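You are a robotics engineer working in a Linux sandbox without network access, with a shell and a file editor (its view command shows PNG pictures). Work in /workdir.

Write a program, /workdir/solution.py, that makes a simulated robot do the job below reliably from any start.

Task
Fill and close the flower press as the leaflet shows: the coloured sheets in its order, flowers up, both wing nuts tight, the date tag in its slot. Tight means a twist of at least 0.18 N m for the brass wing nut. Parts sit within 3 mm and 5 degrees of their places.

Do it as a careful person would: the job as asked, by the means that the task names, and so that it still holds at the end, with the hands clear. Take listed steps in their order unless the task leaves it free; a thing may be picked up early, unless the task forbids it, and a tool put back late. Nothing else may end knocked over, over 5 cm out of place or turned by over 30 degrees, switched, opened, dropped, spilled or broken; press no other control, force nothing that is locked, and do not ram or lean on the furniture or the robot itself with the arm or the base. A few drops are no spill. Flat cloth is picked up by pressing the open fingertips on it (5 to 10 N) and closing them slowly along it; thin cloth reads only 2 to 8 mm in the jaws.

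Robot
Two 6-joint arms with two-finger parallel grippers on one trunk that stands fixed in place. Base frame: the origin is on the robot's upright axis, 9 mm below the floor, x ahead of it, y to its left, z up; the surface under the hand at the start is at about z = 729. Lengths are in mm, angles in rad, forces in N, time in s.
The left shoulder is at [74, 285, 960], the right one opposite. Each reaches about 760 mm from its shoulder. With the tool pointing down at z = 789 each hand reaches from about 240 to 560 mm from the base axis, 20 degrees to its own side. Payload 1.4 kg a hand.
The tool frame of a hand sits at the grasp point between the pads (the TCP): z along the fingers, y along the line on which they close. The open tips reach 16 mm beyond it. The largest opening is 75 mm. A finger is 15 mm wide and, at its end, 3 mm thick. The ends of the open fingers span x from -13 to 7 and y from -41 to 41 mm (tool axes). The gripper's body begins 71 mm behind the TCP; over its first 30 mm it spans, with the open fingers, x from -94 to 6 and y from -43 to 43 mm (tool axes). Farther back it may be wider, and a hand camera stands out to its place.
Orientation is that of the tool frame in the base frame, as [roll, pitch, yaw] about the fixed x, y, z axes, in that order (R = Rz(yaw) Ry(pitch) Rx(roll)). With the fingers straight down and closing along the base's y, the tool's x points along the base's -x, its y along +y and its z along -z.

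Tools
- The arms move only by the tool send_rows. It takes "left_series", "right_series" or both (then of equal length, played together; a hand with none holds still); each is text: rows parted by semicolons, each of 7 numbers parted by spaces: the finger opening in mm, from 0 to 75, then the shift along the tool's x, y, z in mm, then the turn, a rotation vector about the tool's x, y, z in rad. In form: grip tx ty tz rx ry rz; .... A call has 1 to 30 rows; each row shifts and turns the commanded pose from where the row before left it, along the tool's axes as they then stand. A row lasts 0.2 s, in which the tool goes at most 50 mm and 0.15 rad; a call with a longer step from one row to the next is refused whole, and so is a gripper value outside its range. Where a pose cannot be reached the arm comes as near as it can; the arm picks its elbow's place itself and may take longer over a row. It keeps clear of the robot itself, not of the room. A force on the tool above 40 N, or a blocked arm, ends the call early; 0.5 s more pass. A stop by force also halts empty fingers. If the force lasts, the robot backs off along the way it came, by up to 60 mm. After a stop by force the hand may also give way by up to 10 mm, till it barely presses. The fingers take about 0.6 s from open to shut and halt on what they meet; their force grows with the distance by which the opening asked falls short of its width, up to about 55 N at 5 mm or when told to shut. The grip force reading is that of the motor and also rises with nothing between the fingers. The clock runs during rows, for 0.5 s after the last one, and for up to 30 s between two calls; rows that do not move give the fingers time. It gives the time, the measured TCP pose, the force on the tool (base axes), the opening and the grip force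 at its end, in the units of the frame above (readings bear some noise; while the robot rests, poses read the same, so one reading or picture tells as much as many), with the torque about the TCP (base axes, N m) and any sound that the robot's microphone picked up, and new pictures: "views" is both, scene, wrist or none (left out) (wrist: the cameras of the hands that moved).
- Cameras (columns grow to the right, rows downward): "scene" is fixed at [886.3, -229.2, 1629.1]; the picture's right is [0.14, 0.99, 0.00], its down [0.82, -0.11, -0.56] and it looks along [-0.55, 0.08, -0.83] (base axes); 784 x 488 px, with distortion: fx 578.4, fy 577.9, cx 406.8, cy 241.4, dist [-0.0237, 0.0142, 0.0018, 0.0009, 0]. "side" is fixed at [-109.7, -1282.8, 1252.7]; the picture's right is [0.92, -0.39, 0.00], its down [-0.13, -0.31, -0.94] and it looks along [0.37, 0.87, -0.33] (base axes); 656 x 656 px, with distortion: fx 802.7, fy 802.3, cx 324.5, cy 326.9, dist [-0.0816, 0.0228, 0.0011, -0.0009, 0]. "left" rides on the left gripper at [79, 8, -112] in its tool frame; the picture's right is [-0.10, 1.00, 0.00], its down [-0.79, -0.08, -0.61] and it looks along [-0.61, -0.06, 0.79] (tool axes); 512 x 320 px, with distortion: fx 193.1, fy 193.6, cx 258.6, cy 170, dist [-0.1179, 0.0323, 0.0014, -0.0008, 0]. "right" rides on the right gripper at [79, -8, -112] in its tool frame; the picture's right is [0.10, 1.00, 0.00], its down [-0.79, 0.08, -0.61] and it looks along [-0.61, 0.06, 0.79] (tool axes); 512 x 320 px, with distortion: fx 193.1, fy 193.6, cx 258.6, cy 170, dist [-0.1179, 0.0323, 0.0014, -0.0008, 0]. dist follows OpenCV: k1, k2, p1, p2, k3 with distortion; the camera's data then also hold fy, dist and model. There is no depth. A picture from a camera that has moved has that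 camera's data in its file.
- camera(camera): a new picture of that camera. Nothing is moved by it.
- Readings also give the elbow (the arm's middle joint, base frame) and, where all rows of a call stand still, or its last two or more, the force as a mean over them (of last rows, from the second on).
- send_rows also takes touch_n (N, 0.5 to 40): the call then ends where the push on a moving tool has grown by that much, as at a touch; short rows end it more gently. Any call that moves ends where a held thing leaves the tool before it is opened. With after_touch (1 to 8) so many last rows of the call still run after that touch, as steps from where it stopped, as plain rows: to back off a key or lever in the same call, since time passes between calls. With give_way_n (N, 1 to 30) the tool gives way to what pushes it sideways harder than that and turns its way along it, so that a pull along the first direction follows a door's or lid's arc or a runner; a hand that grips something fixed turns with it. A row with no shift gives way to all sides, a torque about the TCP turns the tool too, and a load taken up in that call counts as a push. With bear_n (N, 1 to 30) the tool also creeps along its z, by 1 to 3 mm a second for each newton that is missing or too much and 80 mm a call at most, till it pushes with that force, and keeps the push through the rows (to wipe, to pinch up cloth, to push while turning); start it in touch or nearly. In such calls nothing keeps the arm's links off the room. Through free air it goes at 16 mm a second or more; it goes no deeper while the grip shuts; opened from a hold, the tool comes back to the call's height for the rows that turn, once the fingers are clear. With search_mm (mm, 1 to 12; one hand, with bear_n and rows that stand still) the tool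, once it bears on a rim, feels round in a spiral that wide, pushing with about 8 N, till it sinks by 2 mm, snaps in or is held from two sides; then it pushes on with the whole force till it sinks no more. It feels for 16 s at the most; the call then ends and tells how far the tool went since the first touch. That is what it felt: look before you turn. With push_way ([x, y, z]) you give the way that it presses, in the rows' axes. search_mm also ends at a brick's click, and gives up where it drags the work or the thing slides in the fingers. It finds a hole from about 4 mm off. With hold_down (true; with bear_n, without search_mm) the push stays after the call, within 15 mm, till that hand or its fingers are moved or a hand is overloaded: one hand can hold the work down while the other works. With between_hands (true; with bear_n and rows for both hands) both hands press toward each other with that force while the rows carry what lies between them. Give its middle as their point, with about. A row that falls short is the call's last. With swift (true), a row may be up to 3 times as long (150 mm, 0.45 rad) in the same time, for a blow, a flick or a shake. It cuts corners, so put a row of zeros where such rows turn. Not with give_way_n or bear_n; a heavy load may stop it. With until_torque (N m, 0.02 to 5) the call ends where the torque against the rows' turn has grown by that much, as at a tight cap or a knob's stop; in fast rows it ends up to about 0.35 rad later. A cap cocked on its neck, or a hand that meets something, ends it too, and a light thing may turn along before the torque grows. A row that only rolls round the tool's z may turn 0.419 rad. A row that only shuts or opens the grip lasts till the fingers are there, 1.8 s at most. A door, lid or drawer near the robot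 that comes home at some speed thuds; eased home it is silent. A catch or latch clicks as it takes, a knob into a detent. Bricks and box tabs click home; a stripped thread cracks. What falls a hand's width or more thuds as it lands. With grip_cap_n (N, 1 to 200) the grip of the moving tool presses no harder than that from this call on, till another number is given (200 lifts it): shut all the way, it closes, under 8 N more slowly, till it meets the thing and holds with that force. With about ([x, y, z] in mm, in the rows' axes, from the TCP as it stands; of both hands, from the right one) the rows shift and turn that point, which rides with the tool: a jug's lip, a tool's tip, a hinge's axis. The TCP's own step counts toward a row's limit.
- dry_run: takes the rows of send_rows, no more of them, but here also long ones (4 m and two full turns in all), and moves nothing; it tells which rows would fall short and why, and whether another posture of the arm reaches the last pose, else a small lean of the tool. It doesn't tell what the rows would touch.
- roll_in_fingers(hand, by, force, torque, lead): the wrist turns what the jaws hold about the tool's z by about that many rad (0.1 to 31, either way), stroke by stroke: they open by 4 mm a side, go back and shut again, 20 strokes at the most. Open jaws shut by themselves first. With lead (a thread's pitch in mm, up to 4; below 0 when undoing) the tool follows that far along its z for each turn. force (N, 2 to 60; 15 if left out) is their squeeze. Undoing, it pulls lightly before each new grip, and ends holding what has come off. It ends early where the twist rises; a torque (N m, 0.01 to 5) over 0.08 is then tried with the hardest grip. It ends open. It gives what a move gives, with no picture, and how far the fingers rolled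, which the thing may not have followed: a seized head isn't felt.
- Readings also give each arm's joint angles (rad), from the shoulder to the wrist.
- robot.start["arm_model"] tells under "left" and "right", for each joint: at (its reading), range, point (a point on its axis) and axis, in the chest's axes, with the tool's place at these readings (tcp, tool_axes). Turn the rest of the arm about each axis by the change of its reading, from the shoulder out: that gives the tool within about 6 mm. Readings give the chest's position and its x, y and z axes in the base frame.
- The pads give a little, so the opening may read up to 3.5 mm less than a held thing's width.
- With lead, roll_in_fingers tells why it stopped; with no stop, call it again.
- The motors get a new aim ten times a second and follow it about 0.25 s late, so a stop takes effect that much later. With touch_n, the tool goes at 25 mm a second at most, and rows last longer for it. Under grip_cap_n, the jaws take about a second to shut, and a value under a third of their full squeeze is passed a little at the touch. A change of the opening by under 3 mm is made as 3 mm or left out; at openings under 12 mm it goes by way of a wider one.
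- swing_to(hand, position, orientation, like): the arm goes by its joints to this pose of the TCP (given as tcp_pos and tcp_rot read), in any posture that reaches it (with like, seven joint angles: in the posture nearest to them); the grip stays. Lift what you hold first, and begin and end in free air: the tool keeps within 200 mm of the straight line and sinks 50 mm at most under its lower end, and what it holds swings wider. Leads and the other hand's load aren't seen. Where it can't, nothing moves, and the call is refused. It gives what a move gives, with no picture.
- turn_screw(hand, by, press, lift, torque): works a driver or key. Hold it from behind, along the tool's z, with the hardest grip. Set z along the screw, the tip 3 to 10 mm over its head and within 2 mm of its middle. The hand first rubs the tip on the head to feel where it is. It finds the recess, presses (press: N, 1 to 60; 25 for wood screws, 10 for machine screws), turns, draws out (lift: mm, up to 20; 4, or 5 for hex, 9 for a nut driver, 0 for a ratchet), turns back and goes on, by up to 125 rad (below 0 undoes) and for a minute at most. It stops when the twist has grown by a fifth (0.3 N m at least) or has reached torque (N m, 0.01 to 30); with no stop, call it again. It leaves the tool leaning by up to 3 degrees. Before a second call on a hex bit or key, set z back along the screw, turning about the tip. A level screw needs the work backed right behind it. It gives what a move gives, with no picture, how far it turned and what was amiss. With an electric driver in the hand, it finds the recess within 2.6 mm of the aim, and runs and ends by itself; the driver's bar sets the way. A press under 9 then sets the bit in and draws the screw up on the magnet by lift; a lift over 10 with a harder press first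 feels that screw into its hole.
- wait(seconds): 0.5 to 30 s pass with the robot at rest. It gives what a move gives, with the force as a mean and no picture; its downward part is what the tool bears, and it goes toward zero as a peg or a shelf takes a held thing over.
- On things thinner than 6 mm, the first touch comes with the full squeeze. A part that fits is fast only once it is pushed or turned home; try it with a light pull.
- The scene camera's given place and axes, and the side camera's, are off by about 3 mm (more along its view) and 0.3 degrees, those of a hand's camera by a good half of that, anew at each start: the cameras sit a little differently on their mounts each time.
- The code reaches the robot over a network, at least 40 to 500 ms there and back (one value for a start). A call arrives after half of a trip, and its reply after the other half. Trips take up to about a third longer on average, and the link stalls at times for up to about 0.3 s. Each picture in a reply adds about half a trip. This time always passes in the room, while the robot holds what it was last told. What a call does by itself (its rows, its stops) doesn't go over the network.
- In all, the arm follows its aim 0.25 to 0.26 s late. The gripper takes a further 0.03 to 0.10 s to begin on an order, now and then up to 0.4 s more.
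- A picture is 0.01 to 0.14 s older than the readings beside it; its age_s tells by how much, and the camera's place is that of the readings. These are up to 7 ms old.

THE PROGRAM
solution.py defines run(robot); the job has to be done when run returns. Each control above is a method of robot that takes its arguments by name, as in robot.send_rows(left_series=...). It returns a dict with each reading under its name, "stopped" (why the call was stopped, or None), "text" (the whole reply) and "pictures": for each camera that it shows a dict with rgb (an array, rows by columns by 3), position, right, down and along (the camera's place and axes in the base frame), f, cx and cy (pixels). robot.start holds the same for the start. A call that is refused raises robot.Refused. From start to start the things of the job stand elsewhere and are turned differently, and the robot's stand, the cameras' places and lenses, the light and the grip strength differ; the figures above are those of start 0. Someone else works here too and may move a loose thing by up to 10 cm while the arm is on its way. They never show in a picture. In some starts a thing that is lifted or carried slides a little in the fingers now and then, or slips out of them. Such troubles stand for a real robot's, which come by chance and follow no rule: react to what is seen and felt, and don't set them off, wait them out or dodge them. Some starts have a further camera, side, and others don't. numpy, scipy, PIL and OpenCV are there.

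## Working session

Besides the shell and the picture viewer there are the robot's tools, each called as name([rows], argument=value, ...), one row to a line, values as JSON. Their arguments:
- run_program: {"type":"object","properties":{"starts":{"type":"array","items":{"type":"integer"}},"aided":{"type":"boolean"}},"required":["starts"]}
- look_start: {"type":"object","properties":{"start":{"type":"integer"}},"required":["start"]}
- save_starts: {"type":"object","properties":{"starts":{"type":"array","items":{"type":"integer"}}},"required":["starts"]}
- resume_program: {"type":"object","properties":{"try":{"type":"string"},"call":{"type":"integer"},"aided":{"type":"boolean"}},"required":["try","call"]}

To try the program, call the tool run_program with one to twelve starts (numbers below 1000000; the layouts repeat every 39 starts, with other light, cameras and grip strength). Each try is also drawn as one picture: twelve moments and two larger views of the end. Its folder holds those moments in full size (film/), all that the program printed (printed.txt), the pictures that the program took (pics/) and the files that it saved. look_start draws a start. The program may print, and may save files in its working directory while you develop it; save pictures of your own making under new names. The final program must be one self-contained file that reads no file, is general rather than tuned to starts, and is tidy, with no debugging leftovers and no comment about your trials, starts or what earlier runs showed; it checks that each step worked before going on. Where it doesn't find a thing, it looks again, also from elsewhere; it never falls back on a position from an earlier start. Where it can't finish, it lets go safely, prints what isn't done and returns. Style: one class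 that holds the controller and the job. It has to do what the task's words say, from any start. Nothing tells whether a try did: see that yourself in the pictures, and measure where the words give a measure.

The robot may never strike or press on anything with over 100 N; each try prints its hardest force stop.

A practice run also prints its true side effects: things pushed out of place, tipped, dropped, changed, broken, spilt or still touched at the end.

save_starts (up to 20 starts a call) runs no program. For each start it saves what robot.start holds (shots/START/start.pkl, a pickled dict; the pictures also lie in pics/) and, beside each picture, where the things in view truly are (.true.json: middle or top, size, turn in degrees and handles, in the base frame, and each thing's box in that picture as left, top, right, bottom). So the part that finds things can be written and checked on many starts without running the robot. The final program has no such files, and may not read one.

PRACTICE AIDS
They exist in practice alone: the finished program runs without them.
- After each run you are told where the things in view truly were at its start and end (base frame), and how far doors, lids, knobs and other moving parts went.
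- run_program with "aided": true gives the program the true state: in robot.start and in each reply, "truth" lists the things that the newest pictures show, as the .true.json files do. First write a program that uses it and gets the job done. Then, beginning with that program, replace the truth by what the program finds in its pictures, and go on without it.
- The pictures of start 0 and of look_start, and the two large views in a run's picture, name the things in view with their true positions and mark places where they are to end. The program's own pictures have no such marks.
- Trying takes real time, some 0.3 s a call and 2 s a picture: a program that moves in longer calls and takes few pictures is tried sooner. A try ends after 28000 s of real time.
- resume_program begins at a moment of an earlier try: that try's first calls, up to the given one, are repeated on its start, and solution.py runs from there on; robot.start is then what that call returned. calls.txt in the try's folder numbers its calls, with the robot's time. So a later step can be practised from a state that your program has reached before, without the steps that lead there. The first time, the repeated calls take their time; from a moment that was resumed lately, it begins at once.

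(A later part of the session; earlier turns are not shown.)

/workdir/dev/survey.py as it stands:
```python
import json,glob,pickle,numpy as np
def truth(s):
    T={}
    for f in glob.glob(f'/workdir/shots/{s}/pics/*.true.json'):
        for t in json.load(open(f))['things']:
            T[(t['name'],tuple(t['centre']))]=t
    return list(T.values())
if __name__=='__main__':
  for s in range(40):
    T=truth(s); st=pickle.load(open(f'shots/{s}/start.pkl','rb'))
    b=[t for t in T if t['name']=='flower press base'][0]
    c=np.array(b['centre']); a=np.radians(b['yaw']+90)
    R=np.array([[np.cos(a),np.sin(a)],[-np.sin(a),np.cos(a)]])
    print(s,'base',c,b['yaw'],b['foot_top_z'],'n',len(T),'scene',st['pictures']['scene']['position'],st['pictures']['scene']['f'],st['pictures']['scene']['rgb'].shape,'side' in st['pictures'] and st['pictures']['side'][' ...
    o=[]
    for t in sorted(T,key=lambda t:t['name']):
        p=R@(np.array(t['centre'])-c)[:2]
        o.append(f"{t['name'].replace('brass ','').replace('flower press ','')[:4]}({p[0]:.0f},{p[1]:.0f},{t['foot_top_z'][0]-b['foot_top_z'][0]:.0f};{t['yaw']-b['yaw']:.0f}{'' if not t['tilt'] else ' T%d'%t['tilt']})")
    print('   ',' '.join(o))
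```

```bash
cd /workdir; ls runs/004_start0 runs/004_start0/pics | head -30; cut -c1-330 runs/004_start0/printed.txt | head -62; head -c 900 runs/004_start0/calls.txt; cat > dev/mont.py <<'E'
import sys,cv2,glob,numpy as np
def mont(fs,out,cols=3,k=1,gain=1.0):
    ims=[]
    for f in fs:
        i=cv2.imread(f) if isinstance(f,str) else f
        i=cv2.resize(i,None,fx=k,fy=k,interpolation=cv2.INTER_CUBIC if k>=1 else cv2.INTER_AREA)
        i=np.clip(i*gain,0,255).astype(np.uint8)
        if isinstance(f,str): cv2.putText(i,f.split('/')[-1][:-4],(4,14),0,.5,(0,255,255),1)
        ims.append(i)
    H=max(i.shape[0] for i in ims);W=max(i.shape[1] for i in ims)
    ims=[np.pad(i,((0,H-i.shape[0]),(0,W-i.shape[1]),(0,0))) for i in ims]
    cols=min(cols,len(ims))
    while len(ims)%cols: ims.append(ims[0]*0)
    cv2.imwrite(out,np.vstack([np.hstack(ims[i:i+cols]) for i in range(0,len(ims),cols)]))
if __name__=='__main__':
    mont(sys.argv[4:],'/workdir/v/m.png',int(sys.argv[1]),float(sys.argv[2]),float(sys.argv[3]))
E
python3 dev/mont.py 4 1 1.5 runs/004_start0/pics/*right.png
```

```text
runs/004_start0:
calls.txt
film
film.png
log.pkl
pics
printed.txt
solution.py

runs/004_start0/pics:
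000_left.json
000_left.png
000_right.json
000_right.png
000_scene.json
000_scene.png
000_side.json
000_side.png
002_right.json
002_right.png
003_right.json
003_right.png
004_right.json
004_right.png
006_right.json
006_right.png
007_right.json
007_right.png
009_right.json
009_right.png
 left t 2.0 err [-2.4  0.5 -0.5] [0.49 0.17 0.61] F [2.8, -1.2, -0.1] q [0.342, 0.11, 0.0, 1.791, 1.248, 1.578, 0.353] None 1.0s
((0, 0, 180), 0, 0) right t 3.6 err [ 1.1  2.2 -0.7] [ 0.74 -0.62  0.93] F [-2.5, -1.5, -0.7] q [0.307, 0.555, 0.0, 1.358, 1.213, 1.562, 0.361] None 1.1s
((0, 0, 100), 0, 0) right t 4.9 err [-6.4 -3.1  4.7] [-0.48  1.76 -0.38] F [-0.7, 0.1, 0.5] q [0.302, 0.637, 0.0, 1.543, 0.993, 1.569, 0.379] None 0.9s
((-100, 0, 70), 0, 0) right t 6.4 err [ 1.3 -2.9 -4.4] [-0.45  0.6   0.42] F [2.1, 1.6, -1.2] q [0.412, 0.421, 0.0, 2.066, 0.668, 1.573, 0.475] None 1.0s
((80, 0, 90), 0, 0) right t 8.6 err [7.4 2.4 5.5] [ 0.33 -2.73 -1.18] F [-6.6, -0.8, 1.0] q [0.246, 0.944, 0.0, 1.025, 1.126, 1.576, 0.337] None 1.5s
((0, 0, 130), -90, 0) right t 11.9 err [-6.4 -3.5 -2. ] [-0.54  1.73  2.  ] F [3.4, 0.8, -0.3] q [0.23, 0.407, 0.0, 1.792, 0.974, 1.574, 1.836] None 1.8s
((0, 0, 130), -90, 0) right t 12.8 err [0.7 0.  0.8] [-0.24 -0.07 -0.97] F [4.2, 1.4, -0.1] q [0.237, 0.396, 0.0, 1.799, 0.948, 1.574, 1.897] None 0.8s
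((0, 0, 90), -90, 0) right t 13.8 err [-1.1 -1.1  2.5] [-0.01 -0.09 -1.32] F [-0.6, 0.7, 1.0] q [0.234, 0.45, 0.0, 1.887, 0.803, 1.571, 1.897] None 0.8s
((0, 0, 50), -90, 0) right t 14.9 err [ 0.6  1.3 -0.6] [ 0.01  0.09 -0.11] F [-0.2, 0.1, 1.6] q [0.239, 0.557, 0.0, 1.923, 0.663, 1.571, 1.881] None 0.7s
((0, 0, 90), -90, 0) right t 16.0 err [ 6.2  0.7 -3.2] [ 0.3  -1.43 -0.  ] F [0.7, 0.9, -2.1] q [0.234, 0.471, 0.0, 1.883, 0.761, 1.571, 1.874] None 0.8s
((85, 0, 90), -90, 0) right t 17.3 err [3.8 2.8 1.7] [ 0.11 -0.9   0.23] F [-4.5, -0.5, -0.3] q [0.183, 0.75, 0.0, 1.398, 0.977, 1.571, 1.819] None 0.9s
((85, 0, 45), -90, 0) right t 18.4 err [-10.7  -2.    1.1] [-0.43  2.13  0.16] F [0.0, 0.4, 2.4] q [0.178, 0.815, 0.0, 1.477, 0.89, 1.571, 1.815] None 0.9s
((160, 0, 70), -90, 15) right t 19.8 err [ 5.4 -0.5  0.1] [-0.45 -1.72 -0.35] F [-7.8, 0.5, 0.8] q [0.063, 1.079, 0.0, 0.946, 1.052, 1.321, 1.714] None 0.9s
((0, -245, 150), -90, 0) right t 22.7 err [ 2.9 -0.2 -2.3] [ 1.54  0.67 -0.16] F [3.2, -2.1, -0.7] q [-0.463, 0.443, 0.0, 1.665, 1.056, 1.552, 1.182] None 1.7s
((57, -245, 50), -90, 0) right t 24.4 err [-5.  -0.   1.9] [0.33 0.7  1.44] F [-0.5, -0.6, 1.4] q [-0.41, 0.747, 0.0, 1.576, 0.833, 1.569, 1.206] None 1.2s
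((-33, -245, 50), -90, 0) right t 25.8 err [-1.2  2.3 -3. ] [ 0.26  1.1  -1.32] F [3.1, -0.9, -1.8] q [-0.489, 0.504, 0.0, 2.026, 0.63, 1.574, 1.175] None 1.0s
((-63, -119, 60), -90, 0) right t 27.5 err [-1.6 -2.3 -2.3] [-0.43 -0.58  1.89] F [2.9, -0.7, -1.4] q [-0.117, 0.284, 0.0, 2.304, 0.543, 1.576, 1.491] None 1.1s
((-63, -119, 35), -45, 0) right t 29.6 err [2.9 0.7 2.2] [-0.35 -0.56 -2.6 ] F [-2.1, -1.3, 2.3] q [-0.066, 0.442, 0.0, 2.18, 0.51, 1.576, 0.836] None 1.4s
((-113, -55, 40), 0, 0) right t 31.7 err [-2.8 -3.4 -2. ] [-0.46  0.43  0.47] F [2.3, -1.6, 1.0] q [0.267, 0.382, 0.0, 2.276, 0.492, 1.576, 0.328] None 1.9s
((-113, -55, 40), -70, 0) right t 34.6 err [-1.  -1.6  0.3] [-0.19  0.04  2.58] F [2.2, 0.2, -1.3] q [0.152, 0.267, 0.0, 2.433, 0.443, 1.574, 1.398] None 3.1s
t: 34.6
left_tcp_pos: [297.7, 200.4, 959.4]
left_tcp_rot: [3.135, -0.005, -3.131]
left_contact_force: [0.8, -1.0, -0.8]
left_torque: [0.05, 0.0, 0.04]
left_opening: 75.0
left_grasp_force: 0.1
left_joint angles: [0.342, 0.11, 0.0, 1.791, 1.248, 1.576, 0.351]
left_elbow: [106.0, 284.0, 1221.9]
right_tcp_pos: [291.4, -221.6, 778.3]
right_tcp_rot: [-3.14, 0.003, 1.895]
right_contact_force: [2.2, 0.2, -1.3]
right_torque: [-0.03, 0.01, 0.04]
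right_opening: 75.0
right_grasp_force: 0.1
right_joint angles: [0.152, 0.267, 0.0, 2.433, 0.443, 1.574, 1.398]
right_elbow: [149.0, -286.3, 1214.9]
right joints allow a turn about the tool's z of: [0.524, -3.665]
chest position: [-0.0, 0.0, 959.9]
chest axes: [[1.0, 0.0, 0.0], [0.0, 1.0, 0.0], [0.0, 0.0, 1.0]]
[{'name': 'corrugated spacer', 'centre': [305.0, 81.0, 750.0], 'size': [180.0, 52.0, 4.0], 'yaw': -94.0, 'tilt': 0, 'foot_top_z': [748.0, 752.0]}, {'name': 'daisy blotter sheet', 'centre': [447.0, -422.0, 749.0], 'size': [180.0, 52.0, 2.0], 'yaw': -94.0, 'tilt': 0, 'foot_top_z': [748.0, 750.0]}, {'name': 'corrugated spacer', 'ce
 right t 36.0 err [ 4.6 -1.1 -0.9] [-0.26 -1.91 -0.51] F [0.4, -0.3, -1.3] q [-0.047, 0.154, 0.0, 2.126, 0.829, 1.574, 1.602] None 0.7s
(0, 0, 0) 36.9 [-0.2 -3.9 -1.3] [1.2  0.1  0.58] [-2.3, 1.1, -2.2] [-0.049, 0.154, 0.0, 2.117, 0.859, 1.571, 1.611] 0.6
(0, 0, 0) 37.7 [-0.2 -3.9 -1.3] [1.2  0.1  0.58] [-1.6, 0.1, -1.5] [-0.049, 0.154, 0.0, 2.117, 0.859, 1.571, 1.611] 0.4
(1, 0, 0) 38.5 [ 0.3 -3.6 -1.4] [1.2  0.1  0.58] [-2.2, 0.6, -1.6] [-0.047, 0.155, 0.0, 2.117, 0.859, 1.571, 1.613] 0.4
(1, 0, 0) 39.3 [ 1.1 -3.3 -1.6] [1.2  0.1  0.69] [0.7, -0.3, -0.6] [-0.044, 0.154, 0.0, 2.117, 0.859, 1.571, 1.62] 0.4
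(1, 0, 0) 40.2 [ 2.3 -3.4 -1.6] [1.2  0.1  0.75] [0.3, -1.0, 0.5] [-0.04, 0.155, 0.0, 2.117, 0.857, 1.571, 1.623] 0.4
(1, 0, 0) 41.0 [ 2.3 -3.4 -1.6] [1.2  0.1  0.75] [0.7, -0.7, 0.6] [-0.04, 0.155, 0.0, 2.117, 0.857, 1.571, 1.623] 0.4
(1, 0, 0) 41.8 [ 3.9 -3.5 -1.4] [1.2  0.1  0.69] [0.3, 0.2, 0.0] [-0.033, 0.155, 0.0, 2.117, 0.857, 1.571, 1.628] 0.4
(1, 0, 0) 42.7 [ 4.1 -3.5 -1.4] [1.2  0.1  0.75] [1.4, -0.3, 1.2] [-0.033, 0.155, 0.0, 2.117, 0.857, 1.571, 1.628] 0.6
(-1, 0, 0) 43.5 [ 4.1 -3.5 -1.4] [1.2  0.1  0.75] [0.7, -0.6, 1.3] [-0.033, 0.155, 0.0, 2.117, 0.857, 1.571, 1.628] 0.4
(-1, 0, 0) 44.3 [ 3.  -3.3 -1.2] [1.26 0.09 0.92] [1.1, -0.1, 0.9] [-0.037, 0.155, 0.0, 2.117, 0.857, 1.571, 1.628] 0.4
(-1, 0, 0) 45.1 [ 2.4 -3.3 -1.6] [1.26 0.09 0.98] [1.0, -0.1, 2.2] [-0.038, 0.155, 0.0, 2.117, 0.857, 1.571, 1.628] 0.4
(-1, 0, 0) 46.0 [ 1.2 -3.1 -1.4] [1.2  0.09 1.26] [0.2, -0.2, -0.2] [-0.044, 0.155, 0.0, 2.117, 0.857, 1.571, 1.628] 0.4
(-1, 0, 0) 46.8 [-0.  -3.  -1.4] [1.26 0.08 1.49] [0.2, 0.7, -0.4] [-0.047, 0.155, 0.0, 2.117, 0.857, 1.571, 1.628] 0.4
(-1, 0, 0) 47.6 [-0.  -3.  -1.4] [1.26 0.08 1.49] [0.3, 1.2, 0.0] [-0.049, 0.155, 0.0, 2.117, 0.857, 1.571, 1.628] 0.4
(0, 1, 0) 48.4 [-0.3 -2.8 -1.3] [1.26 0.08 1.49] [-2.0, 0.4, 0.5] [-0.049, 0.155, 0.0, 2.117, 0.857, 1.571, 1.627] 0.6
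(0, 1, 0) 49.3 [-0.7 -2.2 -0.8] [1.32 0.08 1.49] [-3.2, 1.1, -0.4] [-0.051, 0.159, 0.0, 2.114, 0.857, 1.571, 1.625] 0.4
(0, 1, 0) 50.1 [-1.  -0.4 -0.8] [1.32 0.08 1.49] [-3.0, 0.5, -0.4] [-0.052, 0.166, 0.0, 2.108, 0.857, 1.571, 1.623] 0.4
(0, 1, 0) 50.9 [-1.   0.4 -1.3] [1.09 0.08 1.43] [-2.3, -0.3, -0.9] [-0.051, 0.166, 0.0, 2.105, 0.859, 1.571, 1.623] 0.4
(0, 1, 0) 51.8 [-1.2  1.2 -1. ] [1.09 0.08 1.49] [-3.1, 0.7, -0.4] [-0.052, 0.169, 0.0, 2.101, 0.859, 1.571, 1.623] 0.4
(0, 1, 0) 52.6 [-1.5  3.  -0.9] [1.09 0.08 1.49] [-3.2, 0.9, -0.3] [-0.054, 0.175, 0.0, 2.094, 0.859, 1.571, 1.623] 0.4
1 2.0 s send_rows
2 3.6 s send_rows
3 4.9 s send_rows
4 6.4 s send_rows
5 8.6 s send_rows
6 11.9 s send_rows
7 12.8 s send_rows
8 13.8 s send_rows
9 14.9 s send_rows
10 16.0 s send_rows
11 17.3 s send_rows
12 18.4 s send_rows
13 19.8 s send_rows
14 22.7 s send_rows
15 24.4 s send_rows
16 25.8 s send_rows
17 27.5 s send_rows
18 29.6 s send_rows
19 31.7 s send_rows
20 34.6 s send_rows
21 36.0 s send_rows
22 36.9 s send_rows
23 37.7 s send_rows
24 38.5 s send_rows
25 39.3 s send_rows
26 40.2 s send_rows
27 41.0 s send_rows
28 41.8 s send_rows
29 42.7 s send_rows
30 43.5 s send_rows
31 44.3 s send_rows
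32 45.1 s send_rows
33 46.0 s send_rows
34 46.8 s send_rows
35 47.6 s send_rows
36 48.4 s send_rows
37 49.3 s send_rows
38 50.1 s send_rows
39 50.9 s send_rows
40 51.8 s send_rows
41 52.6 s send_rows
42 53.4 s send_rows
43 54.2 s send_rows
44 55.0 s send_rows
45 55.9 s send_rows
46 56.7 s send
```

View /workdir/v/m.png

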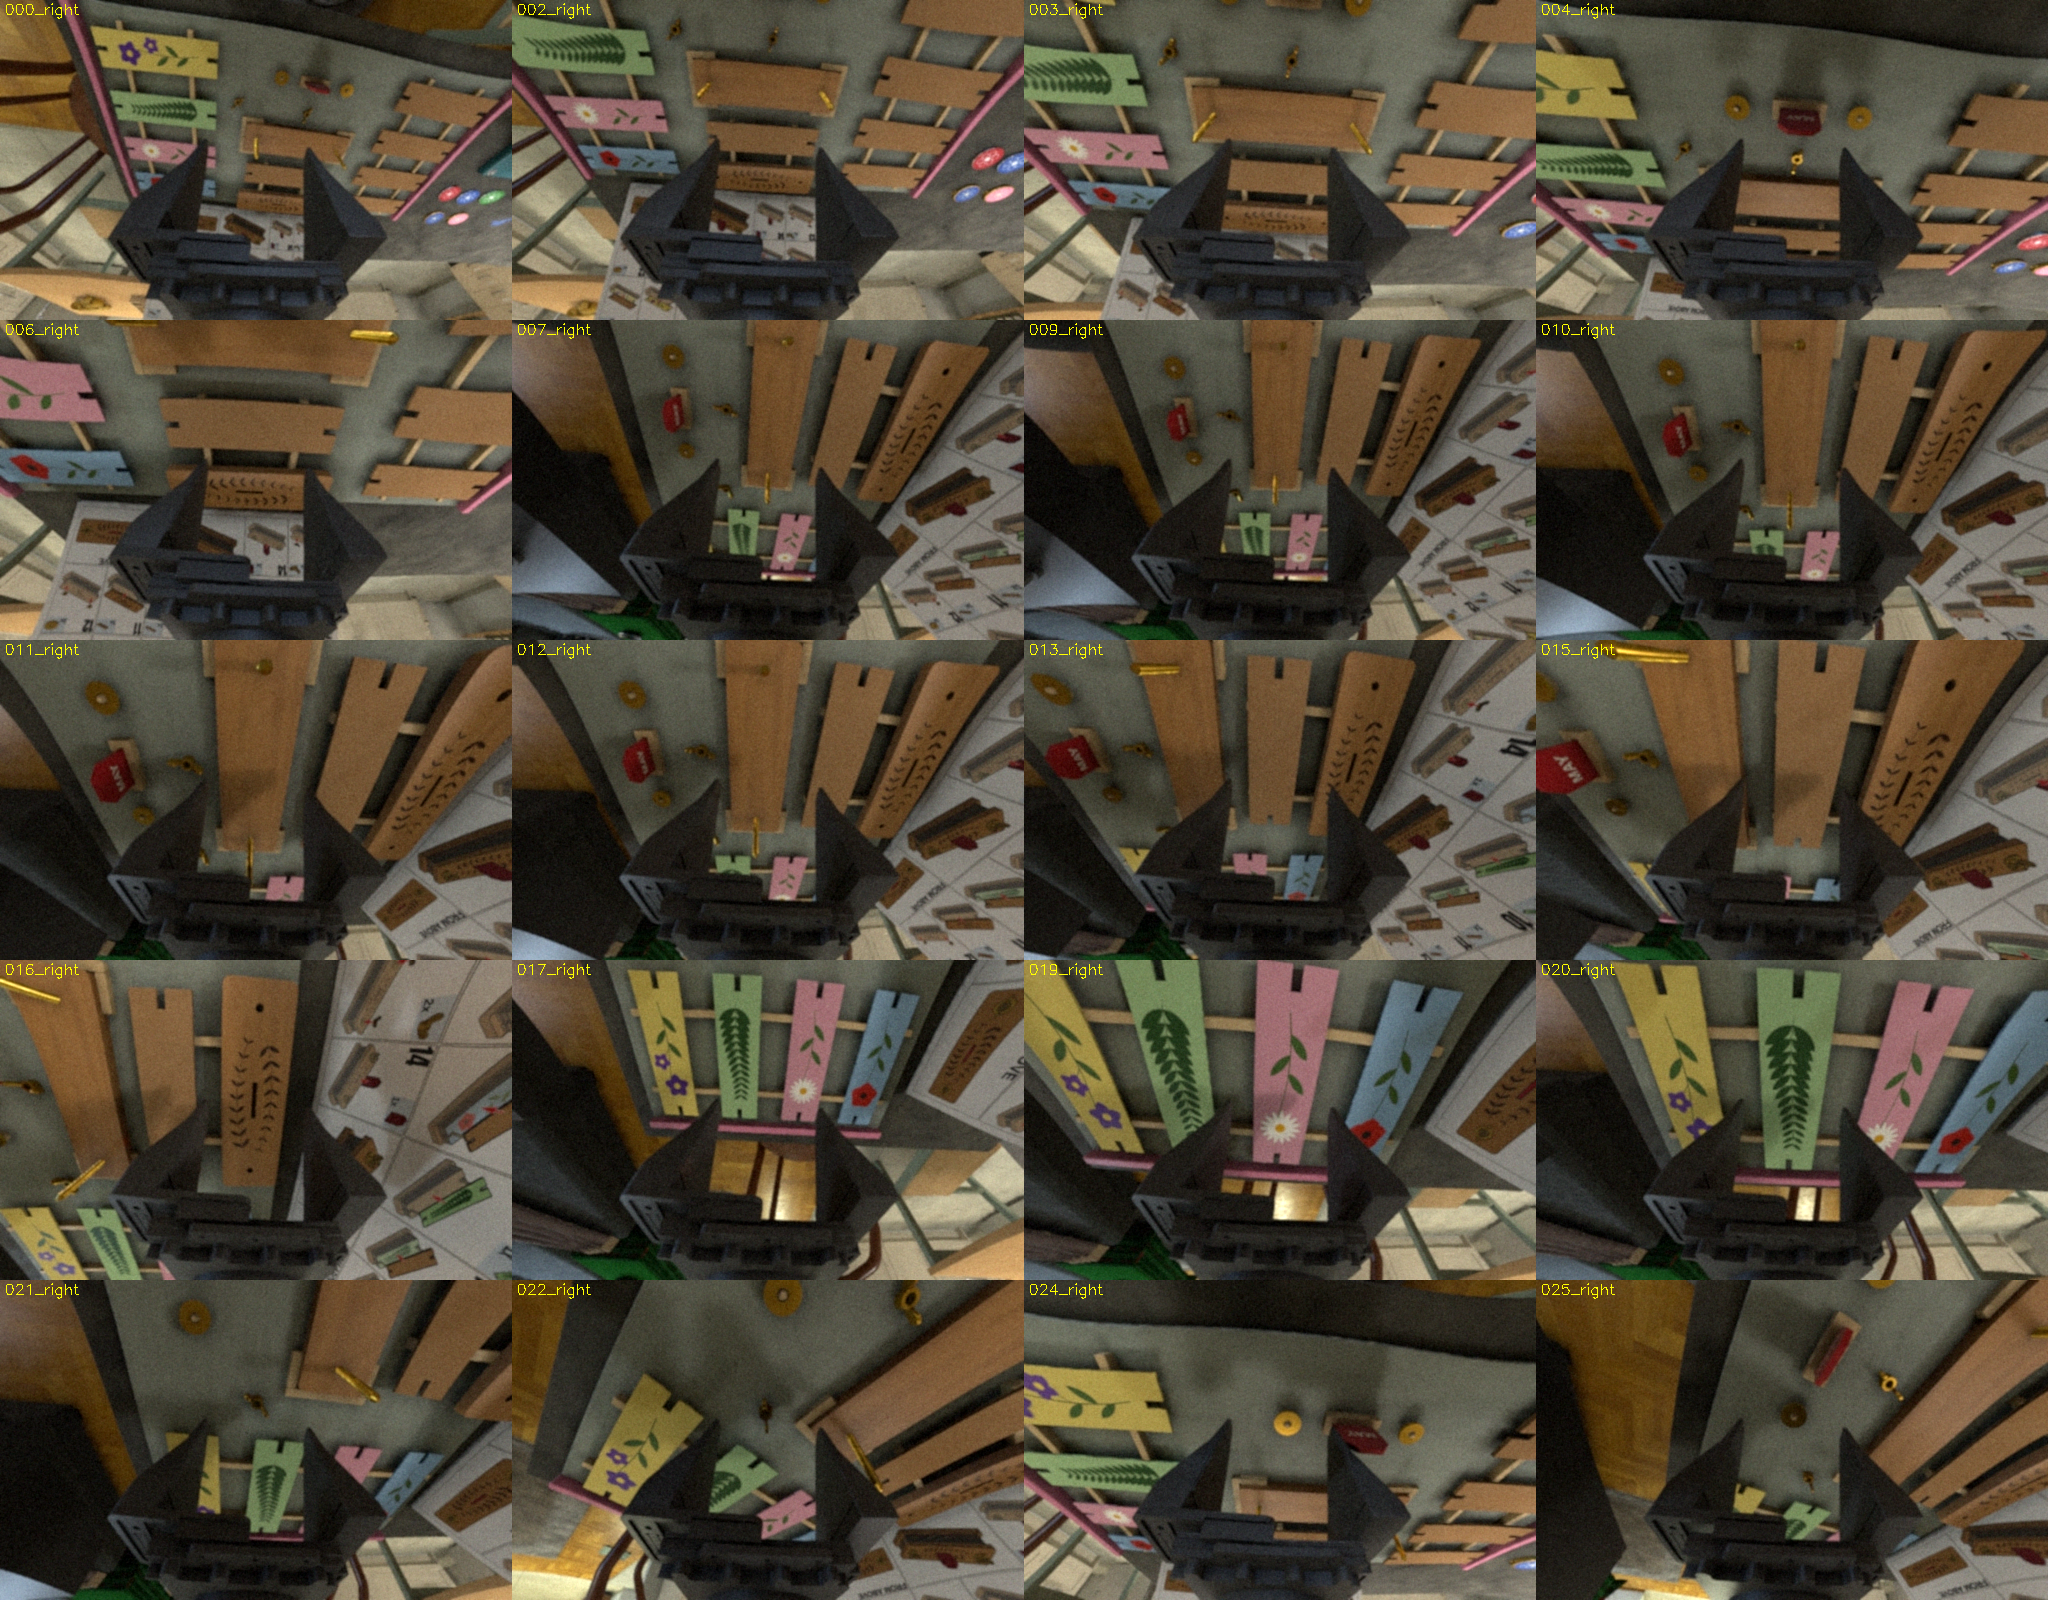

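```bash
cd /workdir; cat > dev/crop.py <<'E'
import sys,cv2,numpy as np
from mont import mont
def crop(f,cx,cy,r,k):
    i=cv2.imread(f) if isinstance(f,str) else f
    cx,cy=int(cx),int(cy)
    i=np.pad(i,((r,r),(r,r),(0,0)))[cy:cy+2*r,cx:cx+2*r]
    return cv2.resize(i,None,fx=k,fy=k,interpolation=cv2.INTER_CUBIC)
E
cd dev; python3 -c "
from crop import *
d='../runs/004_start0/pics/%03d_right.png'
L=[(25,352,104,30),(22,372,24,30),(22,245,16,30),(11,185,125,30),(11,115,130,40),(15,40,130,50),(15,135,25,50),(3,268,62,30),(21,335,100,60),(4,262,120,40),(25,295,70,50),(16,258,45,50)]
mont([crop(d%n,x,y,r,180/r) for n,x,y,r in L],'../v/m.png',4,1,1.8)
"
```

```text
(no output)
```

View /workdir/v/m.png

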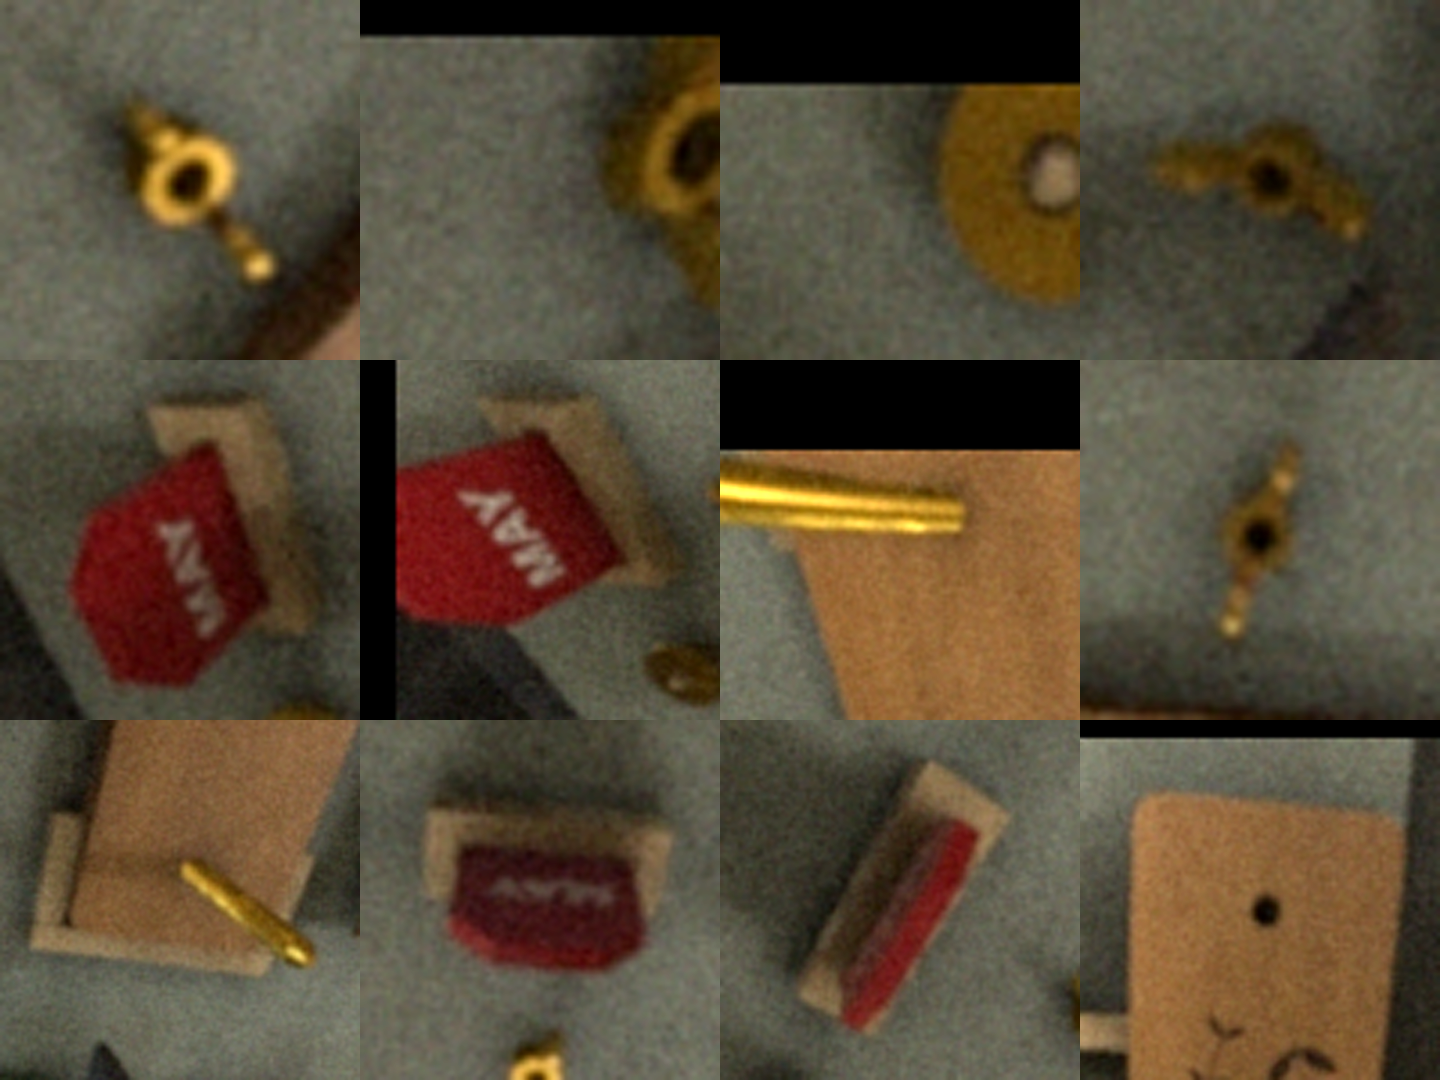

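```bash
cd /workdir
cat > dev/geo0.py <<'E'
import numpy as np, cv2, pickle
from scipy.spatial.transform import Rotation as Rot
from types import SimpleNamespace as NS
def pose(p=(0,0,0),r=(0,0,0)):
    T=np.eye(4); r=np.asarray(r,float); T[:3,:3]=r if r.ndim==2 else cv2.Rodrigues(r)[0]; T[:3,3]=p; return T
inv=np.linalg.inv
def app(T,P): return np.asarray(P,float)@T[:3,:3].T+T[:3,3]
def six(T): return np.r_[T[:3,3],Rot.from_matrix(T[:3,:3]).as_rotvec()]
def view(p):
    R=np.array([p['right'],p['down'],p['along']],float).T; u,_,vt=np.linalg.svd(R)
    return NS(rgb=p['rgb'].astype(np.float32),T=pose(p['position'],u@vt),f=np.array([p['f'],p.get('fy',p['f'])]),c=np.array([p['cx'],p['cy']]),d=np.array(p['dist']))
def proj(v,P):
    z=np.maximum(P[...,2],1e-3); x=P[...,0]/z; y=P[...,1]/z; r=x*x+y*y; k1,k2,p1,p2,k3=v.d
    g=1+r*(k1+r*(k2+r*k3))
    return np.stack([x*g+2*p1*x*y+p2*(r+2*x*x),y*g+p1*(r+2*y*y)+2*p2*x*y],-1)*v.f+v.c
def samp(img,u):
    s=u.shape[:-1]; u=np.clip(u,-1e4,1e4).astype(np.float32).reshape(s[0],-1,2)
    return cv2.remap(img,u,None,cv2.INTER_LINEAR,borderMode=cv2.BORDER_CONSTANT).reshape(s+img.shape[2:])
def rect(v,T,x0,x1,y0,y1,z,k):
    X,Y=np.meshgrid(np.arange(x0,x1,1/k),np.arange(y0,y1,1/k),indexing='ij')
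    u=proj(v,app(inv(T),np.stack([X,Y,X*0+z],-1)))
    return samp(v.rgb,u),u
E
cd dev; python3 -c "
from geo0 import *
from survey import truth
acc=[];
for s in range(40):
    T=truth(s); st=pickle.load(open(f'../shots/{s}/start.pkl','rb'))
    nom={'daisy':(57,-245),'viole':(-123,-245),'poppy':(147,-245),'fern ':(-33,-245),'date ':(-113,0)}
    A=[];B=[]
    for t in T:
        if t['name'][:5] in nom: A.append(nom[t['name'][:5]]);B.append(t['centre'][:2])
    sp=sorted([t for t in T if 'spacer' in t['name']],key=lambda t:t['centre'][1])
    A.append((85,0));B.append(sp[0]['centre'][:2])
    for x,t in zip((-123,-33,57,147),sorted(sp[1:],key=lambda t:t['centre'][0])): A.append((x,245));B.append(t['centre'][:2])
    a=np.array(A)@[1,1j];b=np.array(B)@[1,1j]; th=np.angle(((b-b.mean())*np.conj(a-a.mean())).sum()); o=b.mean()-a.mean()*np.exp(1j*th)
    z=np.mean([sp[0]['foot_top_z'][0]-10])
    W=pose((o.real,o.imag,z),(0,0,th)); acc.append(W)
    if s<12: print(s,abs(a*np.exp(1j*th)+o-b).max().round(2),{t['name'][-9:]:(t['foot_top_z'][0]-z,t['centre'][2]-z,t['foot_top_z'][1]-z) for t in T if t['name'][-4:] in('base','sher','heet',' top')}.__repr__().replace('np.float64',''))
pickle.dump(acc,open('trays.pkl','wb'))
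ims=[]
for s in (12,19):
    v=view(pickle.load(open(f'../shots/{s}/start.pkl','rb'))['pictures']['scene'])
    im=rect(v,inv(acc[s])@v.T,-260,300,-420,420,10,1.15)[0]*1.6
    ims.append(im)
cv2.imwrite('../v/m.png',np.hstack(ims)[...,::-1])
"
```

```text
0 0.53 {'ter sheet': ((10.0), (11.0), (12.0)), 'press top': ((10.0), (16.0), (22.0)), 'ss washer': ((9.0), (10.0), (12.0)), 'ress base': ((0.0), (37.0), (74.0))}
1 0.52 {'ter sheet': ((10.0), (11.0), (12.0)), 'press top': ((10.0), (16.0), (22.0)), 'ss washer': ((9.0), (11.0), (12.0)), 'ress base': ((0.0), (37.0), (75.0))}
2 0.64 {'ter sheet': ((10.0), (11.0), (12.0)), 'press top': ((10.0), (16.0), (22.0)), 'ss washer': ((9.0), (11.0), (12.0)), 'ress base': ((0.0), (37.0), (75.0))}
3 0.6 {'ter sheet': ((10.0), (11.0), (12.0)), 'press top': ((10.0), (16.0), (22.0)), 'ss washer': ((9.0), (10.0), (12.0)), 'ress base': ((0.0), (37.0), (74.0))}
4 0.45 {'ter sheet': ((10.0), (11.0), (12.0)), 'press top': ((10.0), (16.0), (22.0)), 'ss washer': ((9.0), (10.0), (12.0)), 'ress base': ((0.0), (37.0), (74.0))}
5 0.72 {'ter sheet': ((10.0), (11.0), (12.0)), 'press top': ((10.0), (16.0), (22.0)), 'ss washer': ((9.0), (10.0), (12.0)), 'ress base': ((0.0), (37.0), (74.0))}
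6 0.59 {'ter sheet': ((10.0), (11.0), (12.0)), 'press top': ((10.0), (16.0), (22.0)), 'ss washer': ((9.0), (11.0), (12.0)), 'ress base': ((0.0), (37.0), (74.0))}
7 0.6 {'ter sheet': ((10.0), (11.0), (12.0)), 'press top': ((10.0), (16.0), (22.0)), 'ss washer': ((9.0), (11.0), (12.0)), 'ress base': ((0.0), (37.0), (75.0))}
8 0.66 {'ter sheet': ((10.0), (11.0), (12.0)), 'press top': ((10.0), (16.0), (22.0)), 'ss washer': ((9.0), (11.0), (12.0)), 'ress base': ((0.0), (37.0), (74.0))}
9 0.68 {'ter sheet': ((10.0), (11.0), (12.0)), 'press top': ((10.0), (16.0), (22.0)), 'ss washer': ((9.0), (11.0), (12.0)), 'ress base': ((0.0), (37.0), (74.0))}
10 0.6 {'ter sheet': ((10.0), (11.0), (12.0)), 'press top': ((10.0), (16.0), (22.0)), 'ss washer': ((9.0), (10.0), (12.0)), 'ress base': ((0.0), (37.0), (74.0))}
11 0.46 {'ter sheet': ((10.0), (11.0), (12.0)), 'press top': ((10.0), (16.0), (22.0)), 'ss washer': ((9.0), (11.0), (12.0)), 'ress base': ((0.0), (37.0), (74.0))}[ WARN:0@0.636] global loadsave.cpp:1063 imwrite_ Unsupported depth image for selected encoder is fallbacked to CV_8U.
```

View /workdir/v/m.png

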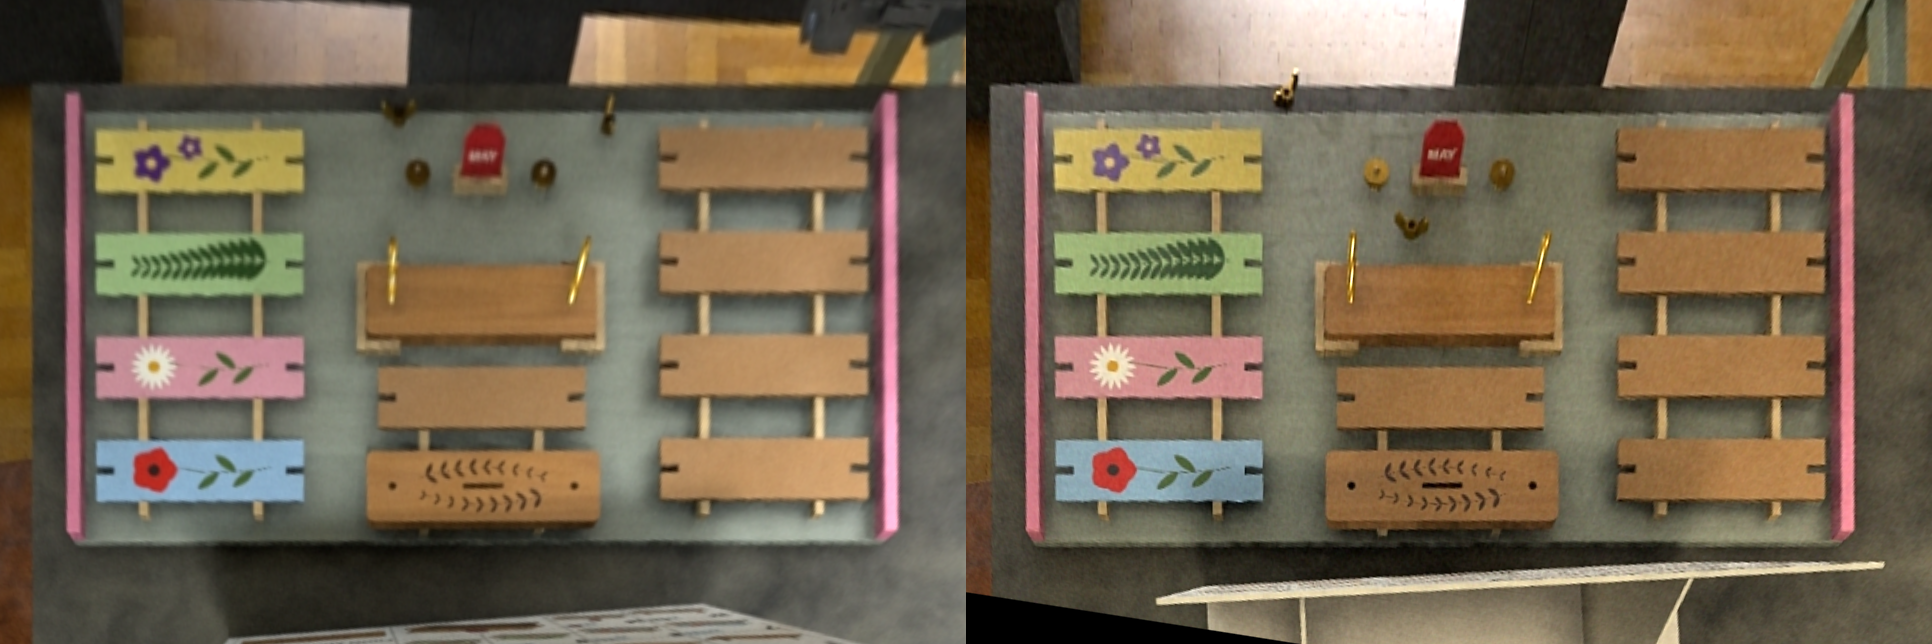

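```bash
cd /workdir/dev; cat > fit0.py <<'E'
from geo0 import *
COL=dict(wood=(1.58,1.07,.78),yellow=(1.68,1.48,.67),green=(1.21,1.53,1.),pink=(1.74,1.07,1.39),blue=(1.05,1.33,1.67),pale=(1.58,1.28,1.))
def edges(pts,z,col,closed=True,step=4.,trim=1.5):
    out=[];pts=np.array(pts,float); w=np.array(COL[col])-.9; w/=np.linalg.norm(w)
    for a,b in zip(pts,np.roll(pts,-1,0)) if closed else zip(pts[:-1],pts[1:]):
        L=np.linalg.norm(b-a);t=(b-a)/L;n=max(1,int(round((L-2*trim)/step)))
        for s in trim+(np.arange(n)+.5)/n*(L-2*trim): out.append([*(a+t*s),z,*t,0,t[1],-t[0],0,*w])
    return np.array(out)
def sheet(z,col,sw=3.75,sd=75):
    return edges([(26,-90),(26,90),(sw,90),(sw,sd),(-sw,sd),(-sw,90),(-26,90),(-26,-90),(-sw,-90),(-sw,-sd),(sw,-sd),(sw,-90)],z,col)
def box(x0,x1,y0,y1): return [(x1,y0),(x1,y1),(x0,y1),(x0,y0)]
def place(T,E):
    E=E.copy();E[:,:3]=app(T,E[:,:3]);E[:,3:6]=E[:,3:6]@T[:3,:3].T;E[:,6:9]=E[:,6:9]@T[:3,:3].T;return E
def kit():
    L=[place(pose((x,-245,10)),sheet(2,c)) for x,c in zip((-123,-33,57,147),('yellow','green','pink','blue'))]
    L+=[place(pose((x,y,10)),sheet(4,'wood')) for x,y in ((-123,245),(-33,245),(57,245),(147,245),(85,0))]
    L+=[edges(box(137,197,-100,100),22,'wood',trim=7),edges([(30,-65),(30,65)],12,'wood',False),edges([(-30,65),(-30,-65)],12,'wood',False)]
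    return np.vstack(L)
def search(v,E,r):
    P=E[:,:3];u=proj(v,P);t=proj(v,P+.1*E[:,3:6])-u;o=proj(v,P+.1*E[:,6:9])-u
    L=np.linalg.norm(t,axis=1)+1e-9;t/=L[:,None];n=np.c_[t[:,1],-t[:,0]];n*=np.sign((n*o).sum(1))[:,None]
    ok=(P[:,2]>20)&(np.hypot(P[:,0],P[:,1])<2*P[:,2])&(samp(v.free,u[:,None])[:,0]>.99)
    s=np.arange(-r-1,r+1.01,.5)
    pr=sum(samp(v.sm,u[:,None]+s[:,None]*n[:,None]+k*t[:,None]) for k in(-1.5,0,1.5))/3
    f=(pr*E[:,None,9:12]).sum(2);g=f[:,:-2]-f[:,2:];s=s[1:-1]
    c=g[:,1:-1];pk=(c>=g[:,:-2])&(c>g[:,2:]);sc=np.where(pk,c*np.exp(-.5*(s[1:-1]/r)**2),0);i=sc.argmax(1);a=np.arange(len(E))
    l,m,h=g[a,i],g[a,i+1],g[a,i+2];d=s[i+1]+.25*(l-h)/np.minimum(l-2*m+h,-1e-6)
    good=ok&(sc[a,i]>2.5)
    return u,n,np.where(good,d,0),good,ok,np.clip(m/8,0,1)*np.clip(L*10,0,1)
def fit(v,E,T,ranges=(14,10,6,4,2.5,2,2),sig=(8,8,8,.08,.08,.08)):
    T0=T.copy();F=pose((0,0,137))
    for r in ranges:
        Ec=place(inv(T),E);u,n,d,good,ok,q=search(v,Ec,r)
        P=Ec[good,:3];n=n[good];d=d[good]
        G=np.stack([((proj(v,P+e*.01)-u[good])*n).sum(1)*100 for e in np.eye(3)],1)
        J=-np.c_[G,np.cross(P-F[:3,3],G)]
        x0=six(inv(T0@F)@T@F);L=np.diag(1/np.array(sig)**2);x=np.zeros(6)
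        for it in range(8):
            e=d-J@x;sc=max(.35,r/4*.75**it);w=q[good]/(1+(e/sc/2)**2)**2/max(.5,r/3)**2
            H=J.T@(J*w[:,None])+L;x=np.linalg.solve(H,J.T@(w*d)-L@x0)
        T=T@F@pose(x[:3],x[3:])@inv(F)
    e=d-J@x
    return T,(abs(e)<1).sum(),ok.sum(),np.median(abs(e)),np.sqrt(np.diag(inv(H)))
def prep(p):
    v=view(p);v.sm=cv2.GaussianBlur(v.rgb,(0,0),.7);v.free=np.ones(v.rgb.shape[:2],np.float32)
    if v.rgb.shape[0]==320:
        cv2.fillPoly(v.free,[np.array([(208,135),(205,232),(300,250),(303,142),(392,232),(350,320),(140,320),(105,235)])],0)
    v.free[:3]=0;v.free[-3:]=0;v.free[:,:3]=0;v.free[:,-3:]=0
    return v
def draw(v,E,T,k=2):
    im=cv2.resize(np.clip(v.rgb*1.6,0,255).astype(np.uint8),None,fx=k,fy=k,interpolation=cv2.INTER_CUBIC)[...,::-1].copy()
    P=app(inv(T),E[:,:3]);P=P[(P[:,2]>20)&(np.hypot(P[:,0],P[:,1])<2*P[:,2])]
    for u in proj(v,P): cv2.circle(im,tuple(np.round(((u+.5)*k-.5)*8).astype(int).tolist()),6,(0,255,0),-1,cv2.LINE_AA,3)
    return im
def tcp(r,h): return pose(r[h+'_tcp_pos'],Rot.from_euler('xyz',r[h+'_tcp_rot']).as_matrix())
if __name__=='__main__':
    np.set_printoptions(precision=2,suppress=True,linewidth=200)
    log=pickle.load(open('../runs/004_start0/log.pkl','rb'));W=pickle.load(open('trays.pkl','rb'))[0];E=kit();out=[]
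    for tag,r in log:
        if 'right' not in r['pictures']: continue
        v=prep(r['pictures']['right']);T,ni,no,me,sd=fit(v,E,inv(W)@v.T)
        A=tcp(r,'right');M=inv(A)@v.T;B=W@T@inv(M)
        print(f'{tag:28s}',ni,no,'%.2f'%me,'dp',B[:3,3]-A[:3,3],'dr',np.degrees(six(B@inv(A))[3:]),'sd',sd[:3],np.degrees(sd[3:]))
        v.T=T;out.append(v)
    print(six(M))
    pickle.dump(out,open('v004.pkl','wb'))
E
python3 fit0.py
```

```text
start                        1007 1056 0.26 dp [ 1.78  1.52 -1.13] dr [-0.08 -1.87 -1.65] sd [0.37 0.37 0.2 ] [0.09 0.05 0.02]
((0, 0, 180), 0, 0)          950 992 0.31 dp [ 2.78  1.79 -0.61] dr [ 0.05 -1.63 -1.55] sd [0.29 0.3  0.16] [0.1  0.04 0.02]
((0, 0, 100), 0, 0)          722 797 0.37 dp [1.1  2.86 0.12] dr [-0.14 -1.19 -1.31] sd [0.21 0.15 0.11] [0.07 0.03 0.02]
((-100, 0, 70), 0, 0)        593 692 0.38 dp [ 2.02  1.07 -0.78] dr [-0.09 -1.18 -1.57] sd [0.2  0.1  0.13] [0.05 0.03 0.01]
((80, 0, 90), 0, 0)          563 597 0.32 dp [ 3.4   3.43 -0.21] dr [-0.06 -1.44 -1.56] sd [0.21 0.17 0.13] [0.11 0.05 0.02]
((0, 0, 130), -90, 0)        462 467 0.26 dp [ 3.25 -4.09  0.1 ] dr [-0.34 -0.69 -1.41] sd [0.26 0.48 0.3 ] [0.14 0.1  0.1 ]
((0, 0, 130), -90, 0)        459 463 0.27 dp [ 3.37 -4.12  0.19] dr [-0.33 -0.68 -1.61] sd [0.3  0.48 0.29] [0.14 0.11 0.1 ]
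((0, 0, 90), -90, 0)         374 380 0.28 dp [ 1.91 -2.94  0.65] dr [-0.52 -0.77 -1.48] sd [0.18 0.35 0.25] [0.12 0.09 0.08]
((0, 0, 50), -90, 0)         225 249 0.35 dp [ 2.32 -4.49  0.03] dr [-0.23 -1.26 -1.76] sd [0.12 0.27 0.29] [0.13 0.11 0.1 ]
((0, 0, 90), -90, 0)         351 359 0.30 dp [ 3.38 -1.96  0.09] dr [-0.47 -1.03 -1.61] sd [0.17 0.33 0.24] [0.13 0.09 0.08]
((85, 0, 90), -90, 0)        404 414 0.30 dp [ 3.19 -1.72 -0.22] dr [-0.63 -1.3  -1.49] sd [0.17 0.18 0.15] [0.1  0.07 0.07]
((85, 0, 45), -90, 0)        253 283 0.25 dp [ 1.8  -4.92 -0.49] dr [-0.47 -1.09 -1.47] sd [0.11 0.54 0.49] [0.1  0.05 0.06]
((160, 0, 70), -90, 15)      363 401 0.34 dp [ 2.76 -3.31 -1.23] dr [-0.95 -0.88 -1.44] sd [0.09 0.18 0.23] [0.06 0.07 0.05]
((0, -245, 150), -90, 0)     472 478 0.27 dp [ 2.91 -5.18 -1.09] dr [-0.22 -1.04 -1.87] sd [0.27 0.3  0.3 ] [0.14 0.07 0.06]
((57, -245, 50), -90, 0)     320 359 0.29 dp [ 2.03 -4.75  0.  ] dr [-0.16 -0.99 -1.71] sd [0.09 0.11 0.13] [0.09 0.04 0.05]
((-33, -245, 50), -90, 0)    322 381 0.22 dp [ 2.07 -2.78 -0.48] dr [-0.14 -0.79 -1.52] sd [0.08 0.08 0.1 ] [0.08 0.04 0.04]
((-63, -119, 60), -90, 0)    302 325 0.30 dp [ 1.66 -3.66  0.77] dr [-0.12 -1.17 -1.16] sd [0.14 0.18 0.31] [0.1  0.08 0.05]
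((-63, -119, 35), -45, 0)    285 395 0.33 dp [ 2.7  -2.39  0.23] dr [-0.27 -1.7  -1.76] sd [0.16 0.11 0.23] [0.1  0.05 0.05]
((-113, -55, 40), 0, 0)      468 599 0.39 dp [ 2.88 -0.   -0.41] dr [-0.16 -1.46 -2.05] sd [0.21 0.09 0.16] [0.05 0.04 0.02]
((-113, -55, 40), -70, 0)    187 264 0.30 dp [ 2.03 -4.12 -0.74] dr [-0.37 -1.59 -0.68] sd [0.35 0.5  1.01] [0.17 0.17 0.1 ]
[  79.85   -7.41 -112.23   -0.53   -0.49    1.42]
```

```bash
cd /workdir/dev; python3 -c "
from fit0 import *
V=pickle.load(open('v004.pkl','rb'))
def show(i,x0,x1,y0,y1,z,k,g=10):
    v=V[i];im=np.clip(rect(v,v.T,x0,x1,y0,y1,z,k)[0]*1.8,0,255).astype(np.uint8)[...,::-1].copy()
    for x in range(-(-x0//g)*g,x1,g):
        for y in range(-(-y0//g)*g,y1,g): cv2.circle(im,(int((y-y0)*k),int((x-x0)*k)),1,(255,255,0),-1)
        if x%(2*g)==0: cv2.putText(im,str(x),(0,int((x-x0)*k)+4),0,.4,(255,255,255))
    for y in range(-(-y0//g)*g,y1,g):
        if y%(2*g)==0: cv2.putText(im,str(y),(int((y-y0)*k)-12,10),0,.4,(255,255,255))
    return im
a=np.hstack([show(2,-50,50,-120,120,10,4),show(3,-180,-80,-80,80,10,4)])
b=np.hstack([show(13,-180,220,-380,-130,10,1.6,20),show(12,40,200,-110,110,22,4),show(12,-40,120,40,120,10,4)])
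cv2.imwrite('../v/m.png',np.vstack([a,b]))
"
```

```text
(no output)
```

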